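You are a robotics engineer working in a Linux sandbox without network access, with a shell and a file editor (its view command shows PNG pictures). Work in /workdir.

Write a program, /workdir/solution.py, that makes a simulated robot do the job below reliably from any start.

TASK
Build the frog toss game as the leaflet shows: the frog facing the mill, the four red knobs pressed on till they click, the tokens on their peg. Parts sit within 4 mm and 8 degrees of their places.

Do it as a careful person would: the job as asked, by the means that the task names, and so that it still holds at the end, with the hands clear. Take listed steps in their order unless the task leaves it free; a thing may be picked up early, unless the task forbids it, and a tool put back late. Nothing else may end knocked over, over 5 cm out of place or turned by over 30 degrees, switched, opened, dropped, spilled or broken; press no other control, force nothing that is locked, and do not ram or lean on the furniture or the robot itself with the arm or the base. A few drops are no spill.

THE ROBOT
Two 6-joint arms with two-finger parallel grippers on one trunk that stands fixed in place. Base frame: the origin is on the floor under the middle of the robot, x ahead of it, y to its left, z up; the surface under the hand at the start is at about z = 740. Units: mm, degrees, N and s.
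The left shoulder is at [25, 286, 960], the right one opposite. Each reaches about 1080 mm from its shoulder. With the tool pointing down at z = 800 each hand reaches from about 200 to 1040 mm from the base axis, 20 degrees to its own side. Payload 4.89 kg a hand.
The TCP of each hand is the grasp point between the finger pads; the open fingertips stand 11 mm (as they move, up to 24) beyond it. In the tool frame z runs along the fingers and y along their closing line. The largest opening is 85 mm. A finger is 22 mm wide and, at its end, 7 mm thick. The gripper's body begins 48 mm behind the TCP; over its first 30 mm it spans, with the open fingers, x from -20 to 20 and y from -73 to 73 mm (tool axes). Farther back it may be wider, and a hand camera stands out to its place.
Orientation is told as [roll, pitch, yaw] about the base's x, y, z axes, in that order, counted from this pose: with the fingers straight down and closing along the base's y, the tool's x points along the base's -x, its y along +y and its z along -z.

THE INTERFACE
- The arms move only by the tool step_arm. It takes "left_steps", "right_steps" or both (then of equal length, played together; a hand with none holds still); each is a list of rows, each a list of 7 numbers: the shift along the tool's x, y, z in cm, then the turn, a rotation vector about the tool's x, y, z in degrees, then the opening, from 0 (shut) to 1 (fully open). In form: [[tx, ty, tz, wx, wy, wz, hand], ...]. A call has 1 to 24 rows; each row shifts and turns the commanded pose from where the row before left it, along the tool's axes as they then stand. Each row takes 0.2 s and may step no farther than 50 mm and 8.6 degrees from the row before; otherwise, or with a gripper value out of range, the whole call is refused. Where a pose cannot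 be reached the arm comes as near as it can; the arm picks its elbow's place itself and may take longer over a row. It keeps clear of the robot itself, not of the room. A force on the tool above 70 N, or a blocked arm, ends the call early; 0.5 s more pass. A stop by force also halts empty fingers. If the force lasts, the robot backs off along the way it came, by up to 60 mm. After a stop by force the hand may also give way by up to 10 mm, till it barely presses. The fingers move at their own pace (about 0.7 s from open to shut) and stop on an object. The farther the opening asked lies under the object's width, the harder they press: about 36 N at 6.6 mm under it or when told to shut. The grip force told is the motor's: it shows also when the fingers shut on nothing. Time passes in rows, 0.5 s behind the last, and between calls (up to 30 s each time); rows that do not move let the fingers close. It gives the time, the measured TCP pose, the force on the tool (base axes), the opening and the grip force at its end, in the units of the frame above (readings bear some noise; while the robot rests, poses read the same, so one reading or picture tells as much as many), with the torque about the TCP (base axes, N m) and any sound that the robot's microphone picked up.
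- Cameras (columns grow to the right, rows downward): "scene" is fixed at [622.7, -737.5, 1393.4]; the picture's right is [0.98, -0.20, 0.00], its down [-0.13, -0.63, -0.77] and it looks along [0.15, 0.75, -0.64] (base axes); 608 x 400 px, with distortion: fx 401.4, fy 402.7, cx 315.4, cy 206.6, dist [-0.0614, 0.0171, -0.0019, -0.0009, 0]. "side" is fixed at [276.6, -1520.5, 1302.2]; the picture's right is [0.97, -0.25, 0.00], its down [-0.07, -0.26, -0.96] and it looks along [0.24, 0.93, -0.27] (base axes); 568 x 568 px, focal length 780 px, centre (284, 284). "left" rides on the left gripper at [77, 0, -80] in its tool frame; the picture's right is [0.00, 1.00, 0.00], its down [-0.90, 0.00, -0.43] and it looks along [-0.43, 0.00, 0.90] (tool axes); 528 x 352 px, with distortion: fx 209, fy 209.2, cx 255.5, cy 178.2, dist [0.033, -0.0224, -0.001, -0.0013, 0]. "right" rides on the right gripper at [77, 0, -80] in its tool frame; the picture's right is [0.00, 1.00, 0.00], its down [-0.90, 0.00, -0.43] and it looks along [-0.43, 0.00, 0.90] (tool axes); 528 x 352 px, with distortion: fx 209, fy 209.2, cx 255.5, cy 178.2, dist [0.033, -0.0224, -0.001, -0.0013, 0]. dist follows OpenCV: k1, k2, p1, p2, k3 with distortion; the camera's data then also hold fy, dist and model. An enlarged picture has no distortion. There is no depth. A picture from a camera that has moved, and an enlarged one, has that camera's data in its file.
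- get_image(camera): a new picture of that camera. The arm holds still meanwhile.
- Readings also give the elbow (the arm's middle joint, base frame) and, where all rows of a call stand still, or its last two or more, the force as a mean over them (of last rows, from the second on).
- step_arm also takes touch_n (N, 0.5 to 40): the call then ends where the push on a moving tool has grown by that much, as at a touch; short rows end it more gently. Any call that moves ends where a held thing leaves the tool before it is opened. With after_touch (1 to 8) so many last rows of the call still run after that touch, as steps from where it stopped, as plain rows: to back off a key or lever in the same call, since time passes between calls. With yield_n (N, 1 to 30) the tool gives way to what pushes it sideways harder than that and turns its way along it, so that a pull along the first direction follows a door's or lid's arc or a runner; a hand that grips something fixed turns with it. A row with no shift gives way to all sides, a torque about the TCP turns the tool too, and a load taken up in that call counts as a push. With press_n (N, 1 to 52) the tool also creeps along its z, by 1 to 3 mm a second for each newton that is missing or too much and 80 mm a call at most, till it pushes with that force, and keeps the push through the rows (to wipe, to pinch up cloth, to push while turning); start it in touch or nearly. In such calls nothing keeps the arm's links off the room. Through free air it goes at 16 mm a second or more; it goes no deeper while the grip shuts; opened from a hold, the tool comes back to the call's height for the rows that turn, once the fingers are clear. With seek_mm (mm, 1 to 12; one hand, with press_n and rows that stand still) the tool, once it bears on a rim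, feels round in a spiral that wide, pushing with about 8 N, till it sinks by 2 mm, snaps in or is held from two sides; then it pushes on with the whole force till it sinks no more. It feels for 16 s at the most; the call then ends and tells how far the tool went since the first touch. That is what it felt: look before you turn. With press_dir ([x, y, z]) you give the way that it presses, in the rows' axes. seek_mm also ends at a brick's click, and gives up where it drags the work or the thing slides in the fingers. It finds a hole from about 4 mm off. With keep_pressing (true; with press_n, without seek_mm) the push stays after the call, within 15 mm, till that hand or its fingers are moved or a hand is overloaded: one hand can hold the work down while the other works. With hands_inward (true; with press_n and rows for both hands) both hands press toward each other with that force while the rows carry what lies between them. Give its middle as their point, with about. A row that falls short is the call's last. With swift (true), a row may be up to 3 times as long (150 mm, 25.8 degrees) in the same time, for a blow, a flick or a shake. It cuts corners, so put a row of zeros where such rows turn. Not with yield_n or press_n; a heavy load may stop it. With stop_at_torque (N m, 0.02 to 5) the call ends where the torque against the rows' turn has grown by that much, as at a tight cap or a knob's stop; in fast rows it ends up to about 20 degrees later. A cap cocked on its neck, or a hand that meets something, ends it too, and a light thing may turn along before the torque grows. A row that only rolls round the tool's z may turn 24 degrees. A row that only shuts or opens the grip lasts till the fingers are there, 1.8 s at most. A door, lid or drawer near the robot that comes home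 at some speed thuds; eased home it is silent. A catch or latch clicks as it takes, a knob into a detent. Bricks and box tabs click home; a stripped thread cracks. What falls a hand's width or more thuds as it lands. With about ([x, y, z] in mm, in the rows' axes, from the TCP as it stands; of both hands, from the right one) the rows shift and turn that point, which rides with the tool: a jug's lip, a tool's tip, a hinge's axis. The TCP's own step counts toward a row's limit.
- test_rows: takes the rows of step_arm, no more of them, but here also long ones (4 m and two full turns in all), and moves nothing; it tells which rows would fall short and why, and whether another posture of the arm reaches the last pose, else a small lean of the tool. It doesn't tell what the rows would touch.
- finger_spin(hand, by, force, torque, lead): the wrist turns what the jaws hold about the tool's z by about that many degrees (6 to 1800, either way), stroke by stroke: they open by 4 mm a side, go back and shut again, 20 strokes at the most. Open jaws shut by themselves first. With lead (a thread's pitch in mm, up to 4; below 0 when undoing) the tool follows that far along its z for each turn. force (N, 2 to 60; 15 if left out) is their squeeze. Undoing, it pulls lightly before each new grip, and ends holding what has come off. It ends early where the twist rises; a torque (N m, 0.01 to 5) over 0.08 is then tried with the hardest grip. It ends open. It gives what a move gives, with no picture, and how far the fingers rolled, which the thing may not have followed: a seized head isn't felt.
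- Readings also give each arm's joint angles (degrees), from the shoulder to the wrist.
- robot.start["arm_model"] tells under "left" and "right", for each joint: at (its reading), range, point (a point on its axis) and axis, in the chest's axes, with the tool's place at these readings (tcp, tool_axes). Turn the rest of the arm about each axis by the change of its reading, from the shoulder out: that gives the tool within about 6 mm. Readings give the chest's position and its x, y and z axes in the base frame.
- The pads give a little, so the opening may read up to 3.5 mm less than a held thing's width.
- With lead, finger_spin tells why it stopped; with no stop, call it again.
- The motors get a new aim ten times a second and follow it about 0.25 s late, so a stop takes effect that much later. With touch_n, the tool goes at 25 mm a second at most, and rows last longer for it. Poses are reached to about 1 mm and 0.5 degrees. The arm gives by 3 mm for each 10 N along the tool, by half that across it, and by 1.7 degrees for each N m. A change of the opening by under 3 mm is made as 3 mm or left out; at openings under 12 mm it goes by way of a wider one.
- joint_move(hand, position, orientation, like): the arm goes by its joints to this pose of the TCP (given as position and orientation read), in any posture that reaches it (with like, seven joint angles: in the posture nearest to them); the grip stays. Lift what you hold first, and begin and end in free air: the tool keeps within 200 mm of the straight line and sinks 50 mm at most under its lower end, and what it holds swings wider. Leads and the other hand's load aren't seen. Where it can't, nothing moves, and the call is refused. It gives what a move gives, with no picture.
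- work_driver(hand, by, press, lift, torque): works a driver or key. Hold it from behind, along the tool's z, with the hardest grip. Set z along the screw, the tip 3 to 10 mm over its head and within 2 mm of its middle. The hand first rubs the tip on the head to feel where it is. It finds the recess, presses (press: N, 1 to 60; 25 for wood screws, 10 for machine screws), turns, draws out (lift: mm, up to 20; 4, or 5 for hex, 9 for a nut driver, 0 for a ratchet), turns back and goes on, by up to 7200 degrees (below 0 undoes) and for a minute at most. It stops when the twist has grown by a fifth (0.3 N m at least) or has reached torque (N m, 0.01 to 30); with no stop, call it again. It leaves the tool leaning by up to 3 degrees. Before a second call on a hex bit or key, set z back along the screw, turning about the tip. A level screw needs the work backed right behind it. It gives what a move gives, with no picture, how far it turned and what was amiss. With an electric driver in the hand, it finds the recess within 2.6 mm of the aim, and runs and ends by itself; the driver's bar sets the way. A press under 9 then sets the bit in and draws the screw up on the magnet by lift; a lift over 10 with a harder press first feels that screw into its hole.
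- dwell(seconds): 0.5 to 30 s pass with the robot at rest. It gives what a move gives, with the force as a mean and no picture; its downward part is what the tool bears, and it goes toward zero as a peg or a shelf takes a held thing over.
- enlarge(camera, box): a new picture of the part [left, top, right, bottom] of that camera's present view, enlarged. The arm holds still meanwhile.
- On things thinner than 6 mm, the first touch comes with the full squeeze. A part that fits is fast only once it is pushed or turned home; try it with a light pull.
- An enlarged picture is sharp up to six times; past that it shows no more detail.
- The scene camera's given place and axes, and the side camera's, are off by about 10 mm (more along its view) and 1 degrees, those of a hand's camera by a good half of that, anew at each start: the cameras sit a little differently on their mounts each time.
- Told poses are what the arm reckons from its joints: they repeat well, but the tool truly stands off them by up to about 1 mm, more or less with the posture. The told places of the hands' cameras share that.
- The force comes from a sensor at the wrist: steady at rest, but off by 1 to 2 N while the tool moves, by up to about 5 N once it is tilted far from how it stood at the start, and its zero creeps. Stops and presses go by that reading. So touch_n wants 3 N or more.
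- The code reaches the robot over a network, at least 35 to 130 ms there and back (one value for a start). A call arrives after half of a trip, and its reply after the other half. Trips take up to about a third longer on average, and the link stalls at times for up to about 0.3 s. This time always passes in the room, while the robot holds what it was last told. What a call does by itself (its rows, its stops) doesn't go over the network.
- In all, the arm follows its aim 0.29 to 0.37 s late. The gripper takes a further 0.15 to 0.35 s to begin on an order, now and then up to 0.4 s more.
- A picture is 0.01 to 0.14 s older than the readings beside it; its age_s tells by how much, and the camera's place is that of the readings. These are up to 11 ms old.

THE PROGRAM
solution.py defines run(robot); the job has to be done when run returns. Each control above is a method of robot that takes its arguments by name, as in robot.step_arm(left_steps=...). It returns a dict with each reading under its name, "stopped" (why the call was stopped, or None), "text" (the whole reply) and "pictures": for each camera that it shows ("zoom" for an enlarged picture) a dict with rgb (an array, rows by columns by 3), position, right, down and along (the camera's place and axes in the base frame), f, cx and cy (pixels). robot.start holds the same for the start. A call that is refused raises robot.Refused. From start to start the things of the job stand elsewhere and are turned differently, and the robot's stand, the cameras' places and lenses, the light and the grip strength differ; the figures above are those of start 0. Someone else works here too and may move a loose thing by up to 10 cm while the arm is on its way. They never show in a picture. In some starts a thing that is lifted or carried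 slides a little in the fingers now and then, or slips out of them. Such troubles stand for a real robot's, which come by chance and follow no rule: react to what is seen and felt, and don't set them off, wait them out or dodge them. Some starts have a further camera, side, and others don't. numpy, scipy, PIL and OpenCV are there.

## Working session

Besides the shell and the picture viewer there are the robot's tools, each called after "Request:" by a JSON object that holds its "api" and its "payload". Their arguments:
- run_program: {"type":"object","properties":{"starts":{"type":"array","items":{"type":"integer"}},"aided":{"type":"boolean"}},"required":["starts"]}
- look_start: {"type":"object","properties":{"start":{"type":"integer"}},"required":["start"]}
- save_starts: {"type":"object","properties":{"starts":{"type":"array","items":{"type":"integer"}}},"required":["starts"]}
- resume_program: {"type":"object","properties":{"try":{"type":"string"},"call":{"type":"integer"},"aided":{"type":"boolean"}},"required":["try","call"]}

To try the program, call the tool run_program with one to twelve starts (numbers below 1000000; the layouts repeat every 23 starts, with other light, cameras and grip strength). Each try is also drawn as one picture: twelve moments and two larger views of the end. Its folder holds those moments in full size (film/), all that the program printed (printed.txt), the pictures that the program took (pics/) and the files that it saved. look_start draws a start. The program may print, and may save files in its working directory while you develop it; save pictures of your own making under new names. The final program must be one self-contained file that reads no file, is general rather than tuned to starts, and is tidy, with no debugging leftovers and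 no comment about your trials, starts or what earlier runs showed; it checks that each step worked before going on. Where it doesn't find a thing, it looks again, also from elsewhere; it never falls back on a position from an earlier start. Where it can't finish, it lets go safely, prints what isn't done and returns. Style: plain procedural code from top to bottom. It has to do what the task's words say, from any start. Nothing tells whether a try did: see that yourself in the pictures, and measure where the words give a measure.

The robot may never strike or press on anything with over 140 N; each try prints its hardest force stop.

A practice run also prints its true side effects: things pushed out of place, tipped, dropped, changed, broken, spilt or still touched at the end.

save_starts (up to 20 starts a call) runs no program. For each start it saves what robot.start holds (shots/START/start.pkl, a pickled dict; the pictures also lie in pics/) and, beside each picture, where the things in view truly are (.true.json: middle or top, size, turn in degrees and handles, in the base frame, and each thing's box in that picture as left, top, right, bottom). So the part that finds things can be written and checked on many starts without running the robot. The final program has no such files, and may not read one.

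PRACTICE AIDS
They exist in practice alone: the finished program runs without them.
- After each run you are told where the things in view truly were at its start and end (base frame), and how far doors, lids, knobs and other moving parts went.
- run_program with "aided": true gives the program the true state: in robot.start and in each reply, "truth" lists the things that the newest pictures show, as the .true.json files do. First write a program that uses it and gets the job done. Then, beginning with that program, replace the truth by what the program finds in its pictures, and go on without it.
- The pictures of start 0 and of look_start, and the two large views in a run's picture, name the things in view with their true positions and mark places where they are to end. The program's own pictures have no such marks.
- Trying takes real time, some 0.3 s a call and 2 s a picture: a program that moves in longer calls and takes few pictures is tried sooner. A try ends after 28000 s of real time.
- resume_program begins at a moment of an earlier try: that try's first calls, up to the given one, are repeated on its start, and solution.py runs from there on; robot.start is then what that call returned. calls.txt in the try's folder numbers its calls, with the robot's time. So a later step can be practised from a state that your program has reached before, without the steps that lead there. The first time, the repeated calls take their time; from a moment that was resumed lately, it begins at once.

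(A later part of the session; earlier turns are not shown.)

```bash
cd /workdir; sed -n 1,260p src/f_find.py
```

```text
# ---------------------------------------------------------------- finding things by their colour

def silhouette(picture, thing):
    filled = np.zeros(picture.rgb.shape[:2], np.uint8)
    for solid in thing.model.solids:
        pixels = project(picture, carry(thing.T, solid)).clip(-5000, 5000)
        cv2.fillConvexPoly(filled, cv2.convexHull(np.int32(pixels.round())), 1)
    return filled


def coloured(picture, colour):
    """How well each pixel fits a colour of the game (0 to 255). The cabinet's own green counts neither way."""
    if colour not in picture.masks:
        red, green, blue = cv2.split(np.log(picture.rgb + np.float32(3)))
        u, v, light = red - green, blue - green, np.maximum(np.maximum(red, green), blue)
        around = cv2.resize(cv2.medianBlur(np.uint8(light[::4, ::4] * 45), 31), light.shape[::-1]) / np.float32(45)
        margin = {"red": lambda: np.minimum(u + 0.55 * v - 0.33, (u + 0.55 * v - 0.3) / 6),
                  "blue": lambda: np.minimum(v - 0.12, -u - 0.05),
                  "green": lambda: np.minimum(-u - 0.14, 0.1 - v),
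                  "brass": lambda: np.minimum(-0.27 - v - 1.9 * u, u + 0.1),
                  "black": lambda: np.minimum((around - light - 0.55) / 2, 0.15 + 0.2 * (around - light - 0.6) - np.maximum(abs(u - 0.08), abs(v + 0.2) / 2)),
                  "cream": lambda: np.minimum(np.minimum(0.17 - u, u + 0.04), np.minimum(0.17 - abs(v + 0.28), (light - 4.7) / 3)),
                  "wood": lambda: np.minimum(u - 0.05, -0.14 - v),
                  "white": lambda: np.minimum(0.1 - np.maximum(abs(u - 0.02), abs(v + 0.03)), (light - 4.4) / 3)}[colour]()
        picture.masks = {colour: np.uint8(np.clip(0.5 + margin / 0.12, 0, 1) * 255)}
        for cabinet in all_of("cabinet") if colour == "green" else ():
            picture.masks[colour][(silhouette(picture, cabinet) > 0) & (margin > 0)] = 128
    return picture.masks[colour]


PLAN = SimpleNamespace(low=np.array([400.0, -600.0]), size=(270, 460), step=3.0)


def plan_view(picture, image, height):
    """An image of the picture's size, as it falls on a level plane."""
    plane = np.c_[X * PLAN.step, Y * PLAN.step, (*PLAN.low, height) - picture.eye[:3, 3]]
    warp = np.c_[X * picture.f, Y * picture.f, (*picture.centre, 1)] @ picture.eye[:3, :3].T @ plane
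    return cv2.warpPerspective(image, warp, PLAN.size, flags=cv2.WARP_INVERSE_MAP | cv2.INTER_LINEAR)


def seen_from(group, points):
    seen = np.any([in_frame(picture, points, 1) for picture in group], 0)
    seen[seen] = unhidden(group[0].eye[:3, 3], points[seen], world.things, group[0].balls)
    return seen


def colour_volume(group, colour, heights):
    """What one station shows of a colour on level planes, by x, y and height."""
    return np.dstack([np.max([plan_view(picture, coloured(picture, colour), height) for picture in group], 0).T for height in heights])


def colour_spots(pictures, colour):
    """Places, not taken by known things, at which the stations agree on a patch of a colour; the surest come first."""
    heights, stations = np.arange(TABLE + 5, TABLE + 110, 6), stations_of(pictures)
    volumes = [colour_volume(group, colour, heights) for group in stations]
    votes = ndimage.uniform_filter(np.sum(volumes, 0, np.float32) / 255, (3, 3, 1))
    cells = np.argwhere((votes > 1.3) & (votes == ndimage.maximum_filter(votes, (5, 5, 3))))
    places = np.c_[PLAN.low + PLAN.step * cells[:, :2], heights[cells[:, 2]]]
    seen = np.array([seen_from(group, places) for group in stations])
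    ayes = (seen * np.array([volume[tuple(cells.T)] / 255 for volume in volumes])).sum(0)
    merit = ayes / (seen.sum(0) + 1.2)
    around = ndimage.uniform_filter(votes, (29, 29, 1))[tuple(cells.T)] / votes[tuple(cells.T)]
    return places[merit > 0.45][np.argsort((around - 1.5 * merit)[merit > 0.45])]


def ground(places, things):
    """The height of the highest surface at each of some places (x, y)."""
    heights = np.arange(TABLE + 0.5, TABLE + 150)
    columns = np.array([(x, y, z) for x, y in places for z in heights])
    filled = np.zeros(len(columns), bool)
    for thing in things:
        if norm(middle_of(thing)[:2] - places).min() < thing.model.radius:
            filled |= distance_to(thing.model.rough, carry(inv(thing.T), columns)) < 0
    return np.maximum((filled.reshape(len(places), -1) * (heights + 0.5)).max(1), TABLE)


@functools.cache
def coloured_body(kind):
    """The centre of a part's coloured body, and points spread through it, counted from there."""
    points, depth = bulk(kind)
    points = spread(points[(depth < -0.6) & (abs(points[:, 0]) < (20.5 if kind == "mill" else np.inf))][:5000], 520)
    return points.mean(0), np.float32(points - points.mean(0))


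def colour_patches(pictures, colour, place, cell):
    """For the nearest stations, the view around a place in cells of a size: 1 has the colour, -1 has not, 0 is hidden."""
    patches = []
    for group in sorted(stations_of(pictures), key=lambda group: norm(group[0].eye[:3, 3] - place) / group[0].f):
        back = group[0].eye[:3, 3] - place
        axes = turn(turn_onto(Z, back))
        points = place + np.c_[grid(*[np.arange(-40, 41) * cell] * 2), np.zeros(81 * 81)] @ axes.T
        group = [picture for picture in group if in_frame(picture, points[::7]).any()]
        if len(patches) < 8 and any(in_frame(picture, place) for picture in group):
            blurred = points + grid((-0.35, 0.35), (-0.35, 0.35), 0)[:, None] @ axes.T * cell
            fits = np.max([sample(coloured(picture, colour), project(picture, blurred)) for picture in group], (0, 1))
            nearer = points.reshape(81, 81, 3)[1::3, 1::3].reshape(-1, 3)
            seen = seen_from(group, nearer + unit(group[0].eye[:3, 3] - nearer) * np.maximum(place[2] + 3 - nearer[:, 2:], 0) * 1.5)
            values = (fits.reshape(81, 81) / 127.5 - 1) * np.kron(seen.reshape(27, 27), np.ones((3, 3)))
            patches.append(SimpleNamespace(values=np.float32(values.T), axes=np.float32(axes), distance=np.float32(norm(back))))
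    return patches


def silhouette_scores(body, turns, shifts, patches, cell):
    """How much of the colour the silhouette of a body covers, by turn and shift, as a share of its own area."""
    scores, areas = 0, 1
    for patch in patches:
        seen = body @ (np.float32(turns).transpose(0, 2, 1) @ patch.axes)
        cells = (seen[..., :2] / (cell - seen[..., 2:] * (cell / patch.distance)) + 14).astype(int).clip(0, 27)
        silhouettes = np.zeros((len(turns), 28 * 28), np.float32)
        silhouettes[np.arange(len(turns))[:, None], cells[..., 0] * 28 + cells[..., 1]] = 1
        places = grid(*[np.arange(28) + 26.5] * 2) + (shifts @ patch.axes)[:, None, :2] / cell
        values = sample(patch.values, places)
        scores, areas = scores + silhouettes @ values.T, areas + silhouettes.mean(0) @ (0.2 + 0.8 * abs(values).mean(0))
    return scores / areas


def likely_poses(pictures, kind, place):
    """The poses of a part near a place whose silhouettes fit its colour best, with a score for each."""
    centre, body = coloured_body(kind)
    cell = float(norm(body).max()) / 11
    anyhow, resting = Rotation.random(3500, 0).as_matrix(), (ANY_TURN[:, None] @ resting_poses(kind)).reshape(-1, 4, 4)
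    lowest_tilt = 0.75 if kind == "deck" else -2
    anyhow, resting = anyhow[anyhow[:, 2, 2] > lowest_tilt][:350], resting[resting[:, 2, 2] > lowest_tilt]
    patches, shifts = colour_patches(pictures, COLOURS[kind], place, cell), grid(*[np.arange(-5, 6) * 2 * cell] * 3)
    if len(patches) < 2:
        return []
    scores = silhouette_scores(body, anyhow[:120], shifts, patches, cell)
    place = place + shifts[np.sort(scores, 0)[-10:].mean(0).argmax()]
    patches, shifts = colour_patches(pictures, COLOURS[kind], place, cell), grid(*[np.arange(-4, 5) * 0.8 * cell] * 3)
    levels = np.unique(ground(place[:2] + grid((-12, 0, 12), (-12, 0, 12)), world.things))
    turns, guesses = np.vstack([resting[:, :3, :3], anyhow]), []
    for scatter in (0, 7):
        scores = silhouette_scores(body, turns, shifts, patches, cell)
        lowest = (turns[:, 2] @ (SHAPES[kind].corners - centre).T).min(1)[:, None] + (place + shifts)[:, 2]
        scores -= 0.05 * np.maximum(TABLE - lowest - 0.4 * cell, 0) / cell
        if not scatter:
            scores[:len(resting)] += 0.04 * (abs(lowest[:len(resting), :, None] - levels).min(2) < 0.5 * cell)
        best = np.argsort(-scores.max(1))[:30]
        guesses += [(scores[k].max(), pose(place + shifts[scores[k].argmax()] - turns[k] @ centre, turns[k])) for k in best]
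        turns = turn(np.random.default_rng(0).normal(0, 6, (300, 3))) @ np.repeat(turns[best], 10, 0)
    chosen = []
    for score, T in sorted(guesses, key=lambda guess: -guess[0]):
        if len(chosen) < 5 and all(apartness(kind, T, other) > 0.1 * SHAPES[kind].radius for _, other in chosen):
            chosen.append((score, T))
    return chosen


def best_pictures(pictures, place, count):
    """For the stations that show a place largest, the picture of each that has it nearest its middle."""
    shown = [min(group, key=lambda picture: norm(project(picture, place) - LENS.size / 2))
             for group in stations_of(pictures)]
    shown = [picture for picture in shown if in_frame(picture, place, -10)]
    return sorted(shown, key=lambda picture: norm(picture.eye[:3, 3] - place) / picture.f)[:count]


def clearance(points, things):
    """How far each of some points stays from the table and from things."""
    gaps = [distance_to(thing.model.rough, carry(inv(thing.T), points)) for thing in things
            if norm(middle_of(thing) - points).min() < thing.model.radius + 10]
    return np.min([points[:, 2] - TABLE] + gaps, 0)


def plausible(thing):
    """Whether a thing rests on something without being sunk into it, and is not one that is known already."""
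    gaps = np.sort(clearance(dots_of(thing), world.things))
    known = any(norm(middle_of(other) - middle_of(thing)) < (5 if thing.kind == "token" else 11) for other in all_of(thing.kind))
    return bool(gaps[0] < 6 and gaps[22] > -2.5 and not known)


def rest_on_ground(thing):
    """A thing that is found about level with the table or the tray stands right on it."""
    level = ground(middle_of(thing)[None, :2], all_of("tray"))[0]
    gap = dots_of(thing)[:, 2].min() - level
    if level <= TRAY and -4.5 < gap < 1.5:
        thing.T = shifted(thing.T, -Z * gap)


def spill(thing, pictures):
    """How much of a part's colour there is just outside its outline."""
    shares = []
    for picture in pictures:
        inside, pixels = silhouette(picture, thing), picture.f / norm(middle_of(thing) - picture.eye[:3, 3])
        near, far = (cv2.dilate(inside, np.ones((2 * int(mm * pixels) + 1,) * 2, np.uint8)) for mm in (1.5, 5))
        shares += [coloured(picture, COLOURS[thing.kind])[far > near].mean() / 255] if (far > near).any() else []
    return np.mean(shares or [1])


def recognise(pictures, kinds, place):
    """The part, of some kinds that share a colour, that the pictures show at a place; None if there is none."""
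    results = []
    for kind in kinds:
        guesses = likely_poses(pictures, kind, place)
        guesses = [(score, T @ twin) for score, T in guesses for twin in HALF_TURN[:1 + (kind == "deck")]]
        for score, T in guesses:
            if score > max(guesses[0][0] - 0.12, 0.33):
                thing = new_thing(kind, T)
                for reach in (3.5, 2) if kind in SMALL else (12, 6, 2.5):
                    views = best_pictures(pictures, middle_of(thing), 7)
                    found = fit([thing], [LOOSE], views, reach)[0]
                rest_on_ground(thing)
                thing.spill = spill(thing, views)  # dev
                merit = found + score / 2 - max(spill(thing, views) - 0.15, 0) / 2
                mistaken = sum(norm(middle_of(thing) - other) < 20 for other in world.mistakes)
                thing.merit = merit - 0.15 * mistaken
                results += [thing] if found > 0.4 and merit > 0.72 and mistaken < 3 and plausible(thing) else []
                if found > 0.7 and kind != "knob":
                    break
    return max(results, key=lambda thing: thing.merit, default=None)


def face_lettering(board, pictures):
    """Turns what is known of the back board so that its lettering is on its front."""
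    votes = 0
    for picture, side in itertools.product(pictures, BOTH):
        patch = carry(board.T, grid(np.arange(-42, 43), 4 * side, np.arange(49, 63)))
        if side * unit(picture.eye[:3, 3] - patch[0]) @ board.T[:3, 1] > 0.35 and in_frame(picture, patch).all():
            usual, bright = np.percentile(sample(picture.rgb, project(picture, patch))[:, 0], (30, 92))
            votes += side if bright > 1.4 * usual else -side
    if votes > 0:
        board.T = board.T @ spun(180)


def find_by_colour(pictures):
    """Adds missing parts to the known things, as far as the pictures show them. Doubtful ones give way to surer ones."""
    for colour in dict.fromkeys(COLOURS[kind] for kind in COLOURS if missing(kind)):
        kinds, tried, doubtful = [kind for kind in COLOURS if COLOURS[kind] == colour], [], []
        for place in colour_spots(pictures, colour):
            wanted = [kind for kind in kinds if missing(kind)]
            taken = any(distance_to(thing.model.rough, carry(inv(thing.T), [place]))[0]
                        < (8 if thing.kind in (*kinds, "leaflet") else -2) for thing in world.things)
            if wanted and not taken and len(tried) < 14 and all(norm(place - other) > 14 for other in tried):
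                tried.append(place)
                thing = recognise(pictures, wanted, place)
                if thing and thing.kind == "back board":
                    face_lettering(thing, pictures)
                if thing:
                    (world.things if thing.merit > 0.95 else doubtful).append(thing)
        for thing in sorted(doubtful, key=lambda thing: -thing.merit):
            if missing(thing.kind) and all(norm(middle_of(thing) - middle_of(other)) > 12 for other in world.things):
                world.things.append(thing)


# ---------------------------------------------------------------- finding flat-topped things by their outline

def level_edges(pictures, height):
    """A plan of the edges that all views put at the same place on a level: their strength by doubled angle."""
    total, count = np.zeros((*PLAN.size[::-1], 2), np.float32), np.full((*PLAN.size[::-1], 1), 1.5, np.float32)
    for picture in pictures:
        seen = cv2.erode(plan_view(picture, np.ones(picture.rgb.shape[:2], np.uint8), height), np.ones((5, 5)))
        left, top, width, depth = cv2.boundingRect(seen)
        part = np.s_[top:top + depth, left:left + width]
        if seen.any():
            logs = np.log(plan_view(picture, cv2.GaussianBlur(picture.rgb, (0, 0), 1.3), height)[part] + np.float32(15))
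            dx, dy = (cv2.Sobel(logs, cv2.CV_32F, *order) for order in ((1, 0), (0, 1)))
            xx, xy, yy = ((a * b).sum(2) for a, b in ((dx, dx), (dx, dy), (dy, dy)))
            total[part] += np.dstack([xx - yy, 2 * xy]) * (seen[part] / (xx + yy + 0.8))[..., None]
            count[part] += seen[part][..., None]
    total /= count
```

```bash
cd /workdir; sed -n 261,470p src/f_find.py
```

```text
    return total - cv2.GaussianBlur(total, (0, 0), 3)


def match_outline(pictures, model, height, floor=TABLE):
    """The poses on a floor that best lay a shape's edges at a height over it on those in the pictures."""
    level = model.sharp & (abs(model.at[:, 2] - height) < 0.3) & (abs(model.along[:, 2]) < 0.1)
    points, along = (v[level, 0] + 1j * v[level, 1] for v in (model.at, model.along))
    half, best = int(abs(points).max() / PLAN.step) + 2, []
    edges = np.pad(level_edges(pictures, floor + height), ((half, half), (half, half), (0, 0)))
    for yaw in np.arange(0, 360, 2.5):
        spin = np.exp(1j * np.radians(yaw))
        stencil = np.zeros((2 * half + 1, 2 * half + 1), np.complex64)
        cells = np.round(np.array([(points * spin).imag, (points * spin).real]) / PLAN.step).astype(int) + half
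        np.add.at(stencil, tuple(cells), -(along * spin) ** 2 / abs(along))
        scores = cv2.matchTemplate(edges, cv2.GaussianBlur(np.dstack([stencil.real, stencil.imag]), (0, 0), 0.7), cv2.TM_CCORR)
        _, score, _, cell = cv2.minMaxLoc(scores)
        best.append((score, yaw, *(PLAN.low + PLAN.step * np.array(cell))))
    peaks = sorted((row for k, row in enumerate(best) if row >= max(best[k - 1], best[(k + 1) % len(best)])), reverse=True)
    return [pose((x, y, floor), turn(Z * yaw)) for score, yaw, x, y in peaks[:3] if score > 0.6 * peaks[0][0]]


def match_leaflet(pictures):
    """The poses at which the leaflet's white margins, and what is beside them, fit the pictures best."""
    heights = np.arange(12, 160, 21)
    white = np.sum([colour_volume(group, "white", TABLE + heights) for group in stations_of(pictures)], 0, np.float32)
    white, best = ndimage.uniform_filter(white, (2, 2, 1)), []
    marks = [(side * (210 - 8 * sign), 0.577 * (height - 4.7), level, sign)
             for level, height in enumerate(heights) for side in BOTH for sign in BOTH]
    marks = np.array(marks + [(x, 10 * sign - 4, 0, sign / 2) for x in range(-200, 201, 40) for sign in BOTH])
    for yaw in np.arange(-135, -45, 1.5):
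        cells = np.round(marks[:, :3] @ turn(Z * yaw)[:2].T / PLAN.step).astype(int)
        scores = sum(sign * np.roll(white[..., int(level)], -cell, (0, 1)) for cell, (_, _, level, sign) in zip(cells, marks))
        best.append((scores.max(), yaw, *(PLAN.low + PLAN.step * np.array(np.unravel_index(scores.argmax(), scores.shape)))))
    return [pose((x, y, TABLE), turn(Z * yaw)) for _, yaw, x, y in sorted(best, reverse=True)[:3]]


def showing(pictures, thing, count):
    """So many of the pictures that show a good part of a thing."""
    near = [picture for picture in pictures if in_frame(picture, carry(thing.T, thing.model.dots)).mean() > 0.1]
    return near[::len(near) // count + 1]


def add_standing(pictures, kind, guesses):
    """Adds the thing that stands on the table at the best of some guesses, with the parts that the pictures show in it."""
    results = []
    for T in guesses:
        thing = new_thing(kind, T)
        for reach in (7, 2.5):
            found = fit([thing], [STANDING], showing(pictures, thing, 12), reach)[0]
        if found > 0.5:
            parts = [new_thing(part, thing.T @ pose(place)) for part, place in HOLDS.get(kind, []) if missing(part)]
            shown = [fit([part], [SEATED], showing(pictures, part, 12), 2)[0] for part in parts]
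            results.append((found + sum(shown) / 4, thing.T, [part for part, share in zip(parts, shown) if share > 0.35]))
    if results:
        _, T, parts = max(results, key=lambda result: result[0])
        world.things += [new_thing(kind.replace("full ", ""), T)] + parts


# ---------------------------------------------------------------- finding a divider by its long edges

def edge_support(pictures, points, along):
    """How well the pictures agree that edges run through points in some directions (0 to 1)."""
    flat, along = points.reshape(-1, 3), np.broadcast_to(along, points.shape).reshape(-1, 3)
    total, count = np.zeros(len(flat)), np.zeros(len(flat))
    for group in stations_of(pictures):
        unseen = np.ones(len(flat), bool)
        for picture in group:
            i = np.flatnonzero(unseen & in_frame(picture, flat))
            pixels, unseen[i] = project(picture, flat[i]), False
            offsets, clearness = nearest_edges(picture, pixels, unit(project(picture, flat[i] + along[i]) - pixels)[:, ::-1] * (1, -1), 3)
            total[i] += np.minimum(2 * clearness, 1) ** 2 * np.exp(-(offsets / 2.2) ** 2)
        count += ~unseen
    return (total / np.maximum(count, 5)).reshape(points.shape[:-1])


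def straight_edges(pictures):
    """Straight edges in space that belong neither to the table nor to a known thing, as pairs of ends; the surest come first."""
    rays, eyes, edges = [np.zeros((0, 2, 3))], [np.zeros((0, 3))], []
    for picture in pictures:
        lines = cv2.createLineSegmentDetector(scale=0.6).detect(np.uint8(70 * np.log1p(picture.rgb[..., :2].mean(2) / 8)))[0]
        lines = np.reshape([] if lines is None else lines, (-1, 2, 2))
        lines = lines[norm(lines[:, 0] - lines[:, 1]) > 45]
        rays.append(unit(np.dstack([(lines - picture.centre) / picture.f, np.ones((len(lines), 2))])) @ picture.eye[:3, :3].T)
        eyes.append(np.tile(picture.eye[:3, 3], (len(lines), 1)))
    rays, eyes = np.vstack(rays), np.vstack(eyes)
    normals = unit(np.cross(rays[:, 0], rays[:, 1]))
    for eye, pair, normal in zip(eyes, rays, normals):
        j = np.flatnonzero((abs(normals @ normal) < 0.96) & (norm(eyes - eye) > 30))
        ends = eye + pair * (((eyes[j] - eye) * normals[j]).sum(1)[:, None] / (normals[j] @ pair.T + 1e-9))[..., None]
        shared = angle((ends.mean(1) - eyes[j])[:, None], rays[j]).max(1) < angle(rays[j, 0], rays[j, 1])
        edges.append(ends[shared & (abs(ends[..., 2] - TABLE - 70).max(1) < 73)])
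    owner, edges = np.repeat(np.arange(len(edges)), list(map(len, edges))), np.vstack([np.zeros((0, 2, 3)), *edges])
    along = edges[:, 1:] - edges[:, :1]
    points = edges[:, :1] + np.linspace(0.1, 0.9, 5)[:, None] * along
    supports, chosen = edge_support(pictures, points, unit(along)).mean(1), []
    best = np.argsort(-supports)[np.unique(owner[np.argsort(-supports)], return_index=True)[1]]
    for k in best[np.argsort(-(supports * norm(along[:, 0]).clip(None, 100) ** 0.3)[best])]:
        if len(chosen) < 12 and np.median(clearance(points[k], world.things)) > 2.5:
            chosen += [edges[k]] if all(norm(np.cross(edges[k] - a, unit(b - a))).max() > 3 for a, b in chosen) else []
    return chosen


def wooden(pictures, points):
    """How much wood the stations show at some points, as far as they see them (0 to 1)."""
    total, count = 0, 0
    for group in stations_of(pictures):
        seen = points[seen_from(group, points)]
        total += np.max([sample(coloured(picture, "wood"), project(picture, seen)) for picture in group], 0).sum() / 255
        count += len(seen)
    return total / max(count, 4 * len(points))


def planks_along(pictures, model, start, end):
    """Poses for the middle of a plank that has a long edge through two points, with how well its other edges are borne out."""
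    (length, _, width), along = model.high - model.low, unit(end - start)
    asides = turn(np.arange(0, 360, 3)[:, None] * along) @ unit(np.cross(along, Z))
    supports = edge_support(pictures, np.linspace(start, end, 9) + width * asides[:, None], along).mean(1)
    peaks = np.flatnonzero(supports == ndimage.maximum_filter1d(supports, 7, mode="wrap"))
    steps, span = (start + end) / 2 + np.arange(-length, length, 1.5)[:, None] * along, int(round(length / 1.5))
    guesses = []
    for aside in asides[peaks[np.argsort(-supports[peaks])[:3]]]:
        ends = edge_support(pictures, steps[:, None] + np.linspace(0.15, 0.85, 5)[:, None] * width * aside, aside).mean(1)
        sides = edge_support(pictures, steps[:, None] + np.outer((0, width), aside), along).mean(1).cumsum()
        scores = ndimage.uniform_filter1d(ends[:-span] + ends[span:] + 5 * (sides[span:] - sides[:-span]) / span, 2)
        T = pose(steps[scores.argmax()] + (length * along + width * aside) / 2, np.c_[along, np.cross(aside, along), aside])
        guesses.append((scores.max() + 2 * wooden(pictures, carry(T, grid(np.linspace(-0.45, 0.45, 10) * length, 0, (-12, 0, 12)))), T))
    return guesses


def find_divider(pictures, kind):
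    """Adds a divider that lies or leans anywhere, if the pictures show it."""
    model, results = SHAPES[kind], []
    guesses = [guess for edge in straight_edges(pictures) for guess in planks_along(pictures, model, *edge)]
    faces = np.array([pose(Y * 3), pose(Y * -3), spun(9, X), spun(-9, X)]) @ pose(-model.middle)
    notch = grid((-3.35, 3.35), (-3, 3), np.arange(4, 15, 2) + 20 * (kind == "long divider"))
    for score, T in sorted(guesses, key=lambda guess: -guess[0])[:12]:
        thing = new_thing(kind, T @ faces[0])
        views = showing(pictures, thing, 14)
        best_fit([thing], [LOOSE], views, T @ faces, (3, 1.5), 0.8)
        ways = thing.T @ pose(model.middle) @ spun(np.array([0, 180]), X) @ pose(-model.middle)
        notched = [edge_support(pictures, carry(way, notch), way[:3, 2]).mean() for way in ways]
        thing.T = ways[np.argmax(notched)]
        found = fit([thing], [LOOSE], views, 1.5)[0]
        thing.merit = found + score / 6 + np.ptp(notched) / 2 - 1 - 0.15 * sum(norm(middle_of(thing) - other) < 20 for other in world.mistakes)
        print('   %.2f %.2f %s %.2f'%(score,found,np.round(notched,2),thing.merit),middle_of(thing).round(),plausible(thing)) if found>.55 else 0  # dev
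        results += [thing] if found > 0.6 and thing.merit > 0.8 and plausible(thing) else []
    world.things += sorted(results, key=lambda thing: -thing.merit)[:1]


# ---------------------------------------------------------------- taking stock

def find_in_places(pictures):
    """Adds missing parts that sit in a holder or in the game."""
    places = [(kind, holder.T @ pose(place)) for name, holds in HOLDS.items() for kind, place in holds
              for holder in all_of(name.replace("full ", ""))]
    places += [(kind, T) for kind in SEATS if ready(kind) for T in free_seats(kind)]
    for kind, T in places:
        part = new_thing(kind, T)
        if missing(kind) and all(norm(middle_of(part) - middle_of(other)) > 4 for other in all_of(kind)):
            if fit([part], [SEATED], showing(pictures, part, 12), 3)[0] > 0.6:
                world.things.append(part)


def find_everything(pictures):
    for kind, height in (("cabinet", 50), ("deck", 12), ("tray", 16)):
        if not all_of(kind):
            add_standing(pictures, kind, match_outline(pictures, SHAPES[kind], height))
    if not all_of("rack"):
        slides = pose(grid((-4, 4), (-2.5, 2.5), 0))
        add_standing(pictures, "full rack", [T @ slide for T in match_outline(pictures, SHAPES["full rack"], 46) for slide in slides])
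    if not all_of("leaflet"):
        add_standing(pictures, "leaflet", match_leaflet(pictures))
    find_in_places(pictures)
    find_by_colour(pictures)
    for kind in filter(missing, DIVIDERS):
        find_divider(pictures, kind)


def borne_out(thing, spread, pictures):
    """Whether a thing is where it is thought to be, as far as the pictures show that place."""
    views, before = best_pictures(pictures, middle_of(thing), 7), thing.T
    if sum(len(outline(thing, view)[0]) > 25 for view in views) < 3:
        return True
    found, thing.T = fit([thing], [spread], views, 3)[0], before
    note("   borne", thing.kind, "%.2f" % found) if found < 0.5 else None  # dev
    return found > (0.45 if spread is STANDING else 0.33)


def take_stock(pictures):
    """Brings what is known of all things up to date with some pictures."""
    known = list(world.things)  # dev
    for base in (placed("deck") or all_of("cabinet")):
        if not borne_out(base, STANDING, pictures):
            before = base.T
            guesses = match_outline(pictures, base.model, 12 if base.placed else 50, before[2, 3])
            if best_fit([base], [STANDING], pictures, [before, *guesses], (7, 2.5), 0.7)[0] < 0.5:
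                base.T = before
            carry_along()
            note("game now at", base.T[:3, 3], "from", before[:3, 3])
    find_everything(pictures)
    gone = [part for part in obstacles(*world.held.values()) if part.kind in SEATS
            and not (part.placed and part.kind in (*DIVIDERS, "deck", "knob")) and not borne_out(part, LOOSE, pictures)]
    if gone:
        note("gone:", [(part.kind, middle_of(part).round().tolist()) for part in gone])
        world.things = obstacles(*gone)
        find_everything(pictures)
    note("stock", *["%s%s t%.0f m%.2f" % (t.kind, middle_of(t).round(), angle(t.T[:3, 2], Z), t.merit) for t in world.things if t not in known], "missing", [k for k in COUNTS if missing(k)])
    show(pictures, [t for t in world.things if t not in known], "stock")
```

```bash
cd /workdir; cat src/g_plan.py
```

```text
# ---------------------------------------------------------------- room for the arms

def room(centres, radii, things, enough=15.0):
    """How far sets of balls stay from the table and from things; no more than enough is told."""
    flat, sizes = centres.reshape(-1, 3), np.broadcast_to(radii, centres.shape[:-1]).ravel()
    gaps = np.minimum(flat[:, 2] - sizes - TABLE, enough)
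    for thing in things:
        corners = carry(thing.T, box(*zip(thing.model.low, thing.model.high)))
        near = np.arange(len(flat))
        for axis in (1, 0, 2):
            beyond = np.maximum(corners[:, axis].min() - flat[near, axis], flat[near, axis] - corners[:, axis].max())
            near = near[beyond < sizes[near] + gaps[near]]
        if len(near):
            gaps[near] = np.minimum(gaps[near], distance_to(thing.model.rough, carry(inv(thing.T), flat[near])) - sizes[near])
    return gaps.reshape(centres.shape[:-1]).min(-1)


def arm_room(hand, T, gap, things, enough=15.0):
    """The same for an arm at tool poses. Its big links count as a little bigger than they are."""
    centres, radii = arm_balls(hand, T, gap)
    return room(centres, radii + np.minimum(radii * 0.2, 8) * (radii > 15), things, enough)


def between(mine, theirs, least):
    """The gap between two sets of balls, counting only those from some radius up."""
    (a, r), (b, s) = ((centres[..., radii >= least, :], radii[radii >= least]) for centres, radii in (mine, theirs))
    return (norm(a[..., None, :] - b[..., None, :, :]) - r[:, None] - s).min((-1, -2))


def arms_apart(hand, T, gap):
    """How far an arm at tool poses stays from the other arm."""
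    return between(arm_balls(hand, T, gap), arm_balls(OTHER[hand], tool(OTHER[hand]), finger_gap(OTHER[hand])), 8)


def path_room(hand, path):
    """For each pose on a path, how clear the arm and what it holds stay; below zero where the arm cannot go."""
    held = world.held[hand]
    things = obstacles(held)
    gaps = np.minimum(arm_room(hand, path, finger_gap(hand), things), arms_apart(hand, path, finger_gap(hand)) - 12)
    if held:
        gaps = np.minimum(gaps, room(carry(path @ held.grip, held.model.dots), 3.0, things))
    return np.where(posture(hand, path).spare < -1, -99, gaps)


def route(hand, goal):
    """Tool poses that lead clear of everything to a goal, as low and direct as may be; None if none are found."""
    start = tool(hand)
    ends = path_room(hand, np.array([start, goal]))
    low, upright = max(start[2, 3], goal[2, 3]), np.array([1, 0.4, 0.4, 1])
    for draw_in, rise, right_up in itertools.product((0, 60, 160), (None, 0, 30, 70, 130, 220), (False, True)):
        stops = []
        for T in (start, goal) if rise is not None else ():
            inward = unit(SHOULDER * MIRROR[hand] - T[:3, 3]) * (draw_in, draw_in, 0)
            axes = tool_axes(hand, posture(hand, T).angles * upright) if right_up else T[:3, :3]
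            stops.append(pose((*T[:2, 3], low + rise) + inward, axes))
        legs = list(zip([start] + stops, stops + [goal]))
        path = np.vstack([sweep(hand, A, B, 4) for A, B in legs])
        off = path[:, :3, 3] - np.array([start, goal])[:, None, :3, 3]
        needed = np.minimum(ends, 3)[:, None] - 0.5 + (norm(off[..., :2]) + np.maximum(abs(off[..., 2]) - 60, 0)) / 6
        if (path_room(hand, path) >= needed.min(0).clip(-5, 10)).all():
            return np.vstack([sweep(hand, A, B) for A, B in legs])
    return None


# ---------------------------------------------------------------- ways to hold a part

PINCHES = {"long divider": [(Y, 6, grid((0, 30, 60), 0, 28)), (Z, 38, grid((25, 55), BOTH, 19))],
           "short divider": [(Y, 6, grid((22, 50), 0, 28)), (Z, 38, grid((25, 55), BOTH, 19))],
           "deck": [(Y, 44, grid(0, 40, 21))],
           "knob": [(X, 18.6, grid(0, 0, (11, 14))), (Z, 25, grid(0, 0, 12))],
           "frog": [(X, 40.6, grid(0, (2, 8), 17)), (Y, 38.6, grid((-13, 13), 0, 14)), (X, 30.8, grid(0, -10, 41)),
                    (X, 12, grid(0, 0, 5)), (Y, 16, grid(0, 0, 5))],
           "back board": [(Y, 8, np.array([(x, 0, 76 - abs(x) / 5) for x in (0, -30, 30, -60, 60)])), (Z, 80, grid(0, 0, 51))],
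           "post": [(X, 12, grid(0, 0, (25, 31))), (Y, 16, grid(0, 0, (25, 33))), (Z, 44, grid(0, 0, 22))],
           "mill": [(Y, 27.2, grid(0, 0, (-5, 2, 9))), (X, 42, grid(0, 0, 10))],
           "bridge": [(Y, 14, np.array([(0, 0, 51), (18, 0, 44)])), (X, 58, grid(0, 0, 24))],
           "token": [(X, 32, grid(0, 0, 3.5))]}


@functools.cache
def grips(kind):
    """Tool poses in a part's frame that pinch it, their widths, and a cost for the less secure ones."""
    points, depth = bulk(kind)
    centre, found = points[depth < 0].mean(0), []
    for axis, width, contacts in PINCHES[kind]:
        contact, lean, roll, deep, aside = grid(range(len(contacts)), range(0, 360, 15), (0, 180), (2.5, 5, 9, 14), (-6, 0, 6)).T
        contact, along = contacts[contact.astype(int)], -X if axis is Z else -Z
        axes = turn(lean[:, None] * axis) @ np.c_[np.cross(axis, along), axis, along] @ turn(roll[:, None] * Z)
        T = pose(contact, axes) @ pose(np.c_[aside, 0 * aside, deep - fingertip(width)])
        balls = gripper_balls(width + 1.5)
        gaps = distance_to(SHAPES[kind].rough, carry(T, balls[:, :3]).reshape(-1, 3)).reshape(len(T), -1) - balls[:, 3]
        costs = 2.5 / deep + abs(aside) / 15 + norm((contact - centre)[:, :2]) / 60
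        found.append([v[(gaps.min(1) > -0.6) & (gaps[:, balls[:, 3] > 5].min(1) > 3)] for v in (T, np.full(len(T), width), costs, aside == 0)])
    return SimpleNamespace(**dict(zip(("T", "width", "cost", "centred"), map(np.concatenate, zip(*found)))))


def only(grip, chosen):
    return SimpleNamespace(**{name: values[chosen] for name, values in vars(grip).items()})


def hold_costs(hand, grip, poses, things, own=(), slack=8):
    """How awkward it is to hold a part with each grip (columns) at each of its poses (rows); inf where it can't be done."""
    costs, upward = np.full((len(poses), len(grip.T)), np.inf), poses[:, 2, :3]
    rows, columns = np.nonzero((upward @ grip.T[:, :3, 2].T < -0.48) & (abs(upward @ grip.T[:, :3, 1].T) < 0.6))
    T = poses[rows] @ grip.T[columns]
    spare = np.minimum(posture(hand, T).spare, posture(hand, shifted(T, Z * 50)).spare)
    cost = (angle(T[:, :3, 2], -Z) / 35) ** 2 + 4 * T[:, 2, 1] ** 2 + np.maximum(1 - spare / 30, 0) ** 2
    for other in world.failed:
        cost += 4 * ((norm(T[:, :2, 3] - other[:2, 3]) < 20) & (abs(T[:, :3, 1] @ other[:3, 1]) > 0.9) & (T[:, :3, 2] @ other[:3, 2] > 0.95))
    needed = 0.8 if slack > 6 else -0.3
    for width in np.unique(grip.width):
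        some = np.flatnonzero((spare > 2) & (grip.width[columns] == width))
        for opening, height, others in ((slack, 0, [*things, *own]), (0, 0, things), (slack, 14, [*things, *own])):
            gaps = np.concatenate([arm_room(hand, shifted(T[part], Z * height), min(width + opening, 85), others, 6)
                                   for part in np.array_split(some, len(some) // 1500 + 1)])
            cost[some] += 0.8 / np.maximum(gaps, 0.6)
            some = some[gaps > needed]
        costs[rows[some], columns[some]] = cost[some]
    return costs


PLAIN, TRICKY = [(0, 8)], [(0, 4.5), (-12, 15), (12, 15), (-24, 22), (24, 22)]


def picks(part, things, ways):
    """For each hand the grips that can take a part where it is, with their costs and the part's pose in the shut fingers.

    A way says by how many degrees the shutting fingers may turn the part, and how much wider than it they come down.
    """
    grip, found = grips(part.kind), {}
    sources = [turned_about(part.T, Z * skew, middle_of(part)) @ SYMMETRIES[part.kind] for skew, _ in ways]
    for hand in HANDS:
        costs = np.vstack([hold_costs(hand, grip, poses, things, [part], slack) + abs(skew) / 10 for poses, (skew, slack) in zip(sources, ways)])
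        options = SimpleNamespace(T=grip.T, width=grip.width, cost=grip.cost + costs.min(0), source=np.vstack(sources)[costs.argmin(0)])
        if (costs < np.inf).any():
            found[hand] = only(options, options.cost < np.inf)
    return found


def plan_move(part, options, targets, extra=None):
    """The cheapest of some picks that brings a part to one of some poses: seats, or stopovers with an extra cost each."""
    plans = []
    for hand, grip in options.items():
        costs = 1.5 * hold_costs(hand, grip, targets, obstacles(part)) + grip.cost + (0 if extra is None else extra[:, None])
        if (costs < np.inf).any():
            row, k = np.unravel_index(costs.argmin(), costs.shape)
            plans.append(SimpleNamespace(cost=costs.min(), part=part, hand=hand, source=grip.source[k], target=targets[row],
                                         grip=grip.T[k], width=grip.width[k], way="seat" if extra is None else "aside"))
    return cheapest(plans)


def cheapest(plans):
    return min(filter(None, plans), key=lambda plan: plan.cost, default=None)


# ---------------------------------------------------------------- ways to a seat that take two grips

def table_outline():
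    """Lines around all that stands on the table, and one well back from its front: what lies within them is safe table top."""
    corners = np.vstack([carry(thing.T, thing.model.corners)[:, :2] for thing in world.things])
    return np.vstack([ConvexHull(corners).equations, (-1, 0, corners[:, 0].min() + 60)])


def free_spots(part):
    """The roomiest places for a part: on the table's right, middle and left, and on the tray."""
    places = grid(np.arange(500, 900, 10), np.arange(-450, 451, 10), TABLE)
    gaps = 10 - (places[:, :2] @ world.table[:, :2].T + world.table[:, 2]).max(1)
    zones = [abs(places[:, 1] - y) <= 150 for y in (-300, 0, 300)]
    for tray in all_of("tray"):
        flat = carry(tray.T, [(-70, -195, 16), (0, -195, 16), (70, -195, 16), (10, -130, 16), (70, -130, 16)])
        places, gaps = np.vstack([places, flat]), np.r_[gaps, np.full(len(flat), 65)]
        zones = [np.r_[zone, np.zeros(len(flat), bool)] for zone in zones] + [places[:, 2] > TABLE]
    for thing in obstacles(part):
        apart = distance_to(thing.model.rough, carry(inv(thing.T), places + Z * 6)) - 15 * (thing.kind == "cabinet")
        gaps = np.where((thing.kind == "tray") & (places[:, 2] > TABLE), gaps, np.minimum(gaps, apart))
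    merit = np.minimum(gaps - part.model.radius, 70) - norm(places[:, :2] - (650, 0)) / 25
    best = [np.where(zone, merit, -999).argmax() for zone in zones]
    return [places[k] for k in best if gaps[k] > min(part.model.radius, 45)]


def lying_clear(part, lies):
    """Poses for a part on the free spots, in some ways of lying, in which it keeps clear of other things."""
    round_part = len(SYMMETRIES[part.kind]) > 8
    poses = np.array([pose(spot) @ spin @ lie for spot in free_spots(part) for lie in lies
                      for spin in ANY_TURN[::24 if round_part and abs(lie[2, 2]) > 0.9999 else 2]]).reshape(-1, 4, 4)
    return poses[room(carry(shifted(poses, Z * 8), part.model.dots), 0.0, obstacles(part)) > 6]


def stopovers(part):
    """Poses in which a part may be put down to be taken anew, and what it costs to go on from each to a seat."""
    kind, like, rests = part.kind, SYMMETRIES[part.kind], lying_clear(part, resting_poses(part.kind))
    poses, grip = (rests[:, None] @ like).reshape(-1, 4, 4), only(grips(kind), grips(kind).centred)
    holds = np.hstack([hold_costs(hand, grip, poses, obstacles(part)) for hand in HANDS])
    holds = holds.reshape(len(rests), len(like), holds.shape[1]).min(1)
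    seating = 1.5 * np.concatenate([hold_costs(hand, grip, seat_poses(kind), obstacles(part)).min(0) for hand in HANDS])
    costs = np.full(len(rests), 50.0)
    for _ in range(3):
        onward = np.minimum(seating, (1.5 * holds + costs[:, None]).min(0, initial=np.inf)) + np.tile(grip.cost, 2)
        costs = np.minimum(costs, 4 + (holds + onward).min(1))
    return poses, costs.repeat(len(like))


def plan_aside(part):
    """A move that brings a part to a stopover or, failing that, gets a loose neighbour out of the way."""
    neighbours = sorted(loose(*SMALL), key=lambda other: norm(middle_of(other) - middle_of(part)))[:4]
    blockers = [other for other in neighbours if 0 < norm(middle_of(other) - middle_of(part)) < 110]
    for ways in (PLAIN, TRICKY):
        for mover in [part] + blockers:
            if mover is part or picks(part, obstacles(part, mover), ways):
                options = picks(mover, obstacles(mover), ways)
                plan = plan_move(mover, options, *stopovers(mover)) if options else None
                if plan:
                    return plan
    return None


def placed_balls(T, gap):
    balls = gripper_balls(gap)
    return carry(T, balls[:, :3]), balls[:, 3]


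def meeting_pose(part, hand, first, second):
    """A pose in the air at which one hand can hold a part with a first grip and the other with a second; or None."""
    upright = pose(axes=turn(turn_onto(first[:3, 2] + second[:3, 2], -Z))) @ pose(-part.model.middle)
    spots = np.array([spot + Z * height for spot in [*free_spots(part), np.array([650, 0, TABLE])] for height in (110, 190)])
    poses = (pose(spots)[:, None] @ ANY_TURN @ upright).reshape(-1, 4, 4)
    merit = np.minimum(room(carry(poses, part.model.dots), 0.0, obstacles(part), 30), 30)
    for holder, grip in ((hand, first), (OTHER[hand], second)):
        for T in (poses @ grip, poses @ grip @ pose(-Z * 70)):
            merit = np.min([merit, posture(holder, T).spare, arm_room(holder, T, 85, obstacles(part), 30)], 0)
    links = between(arm_balls(hand, poses @ first, 85), arm_balls(OTHER[hand], poses @ second, 85), 40)
    merit = np.minimum(merit, links - 20)
    return poses[(merit - poses[:, 2, 3] / 20).argmax()] if merit[(merit - poses[:, 2, 3] / 20).argmax()] > 12 else None


def plan_handover(part):
    """A pick by one hand, and a grip with which the other can take the part over in the air and bring it to a seat."""
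    grip, plans = only(grips(part.kind), grips(part.kind).centred), []
    for hand, options in picks(part, obstacles(part), PLAIN).items():
        seating = 1.5 * hold_costs(OTHER[hand], grip, seat_poses(part.kind), obstacles(part)).min(0) + grip.cost
        pairs = [(options.cost[i] + seating[j] + 4, i, like @ grip.T[j], grip.width[j]) for i in options.cost.argsort()[:40]
                 for j in seating.argsort()[:40] if seating[j] < np.inf for like in SYMMETRIES[part.kind]]
        tries = 0
        for cost, i, second, width in sorted(pairs, key=lambda pair: pair[0]):
            first = options.T[i]
            if tries < 12 and 55 < angle(first[:3, 2], second[:3, 2]) < 150 and all(
                    between(placed_balls(first, options.width[i] + wider), placed_balls(second, width + wider), 0) > 14 for wider in (0, 16)):
                tries, meeting = tries + 1, meeting_pose(part, hand, first, second)
                if meeting is not None:
                    plans.append(SimpleNamespace(cost=cost, part=part, hand=hand, source=options.source[i], target=meeting, grip=first,
                                                 width=options.width[i], way="across", second=second, second_width=width))
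                    break
    return cheapest(plans)


def plan_step(kind):
    """The best move for one of the loose parts of a kind: to its place, or where that is too awkward, to another grip."""
    plans = [plan_move(part, picks(part, obstacles(part), PLAIN), seat_poses(kind)) for part in loose(kind)]
    if kind in (*DIVIDERS, "back board", "bridge") and all(plan is None or plan.cost > 13 for plan in plans):
        plans += map(plan_handover, loose(kind))
    if all(plan is None or plan.cost > 13 for plan in plans):
        plans.append(next(filter(None, map(plan_aside, loose(kind))), None))
    return cheapest(plans)


def easiest(hand, poses, extra=0):
    """Of some poses for the held part, the one that its present grip allows best; None if it allows none."""
    part = world.held[hand]
    grip = SimpleNamespace(T=inv(part.grip)[None], width=np.array([part.width]))
    costs = hold_costs(hand, grip, poses, obstacles(part), slack=6)[:, 0] + extra
    return poses[costs.argmin()] if (costs < np.inf).any() else None


def hemmed_in():
    """The small parts that no hand could well take once the game has grown up to their turn."""
    things, parts = world.things, []
    for kind in SEATS:
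        coming = [new_thing(kind, T) for T in free_seats(kind)]
        for part in loose(kind) if kind in SMALL else []:
            parts += [] if picks(part, [thing for thing in things + coming[:4 * (kind == "knob")] if thing is not part], PLAIN) else [part]
        things = [thing for thing in things if thing.kind != kind or thing.placed] + coming
    return parts
```

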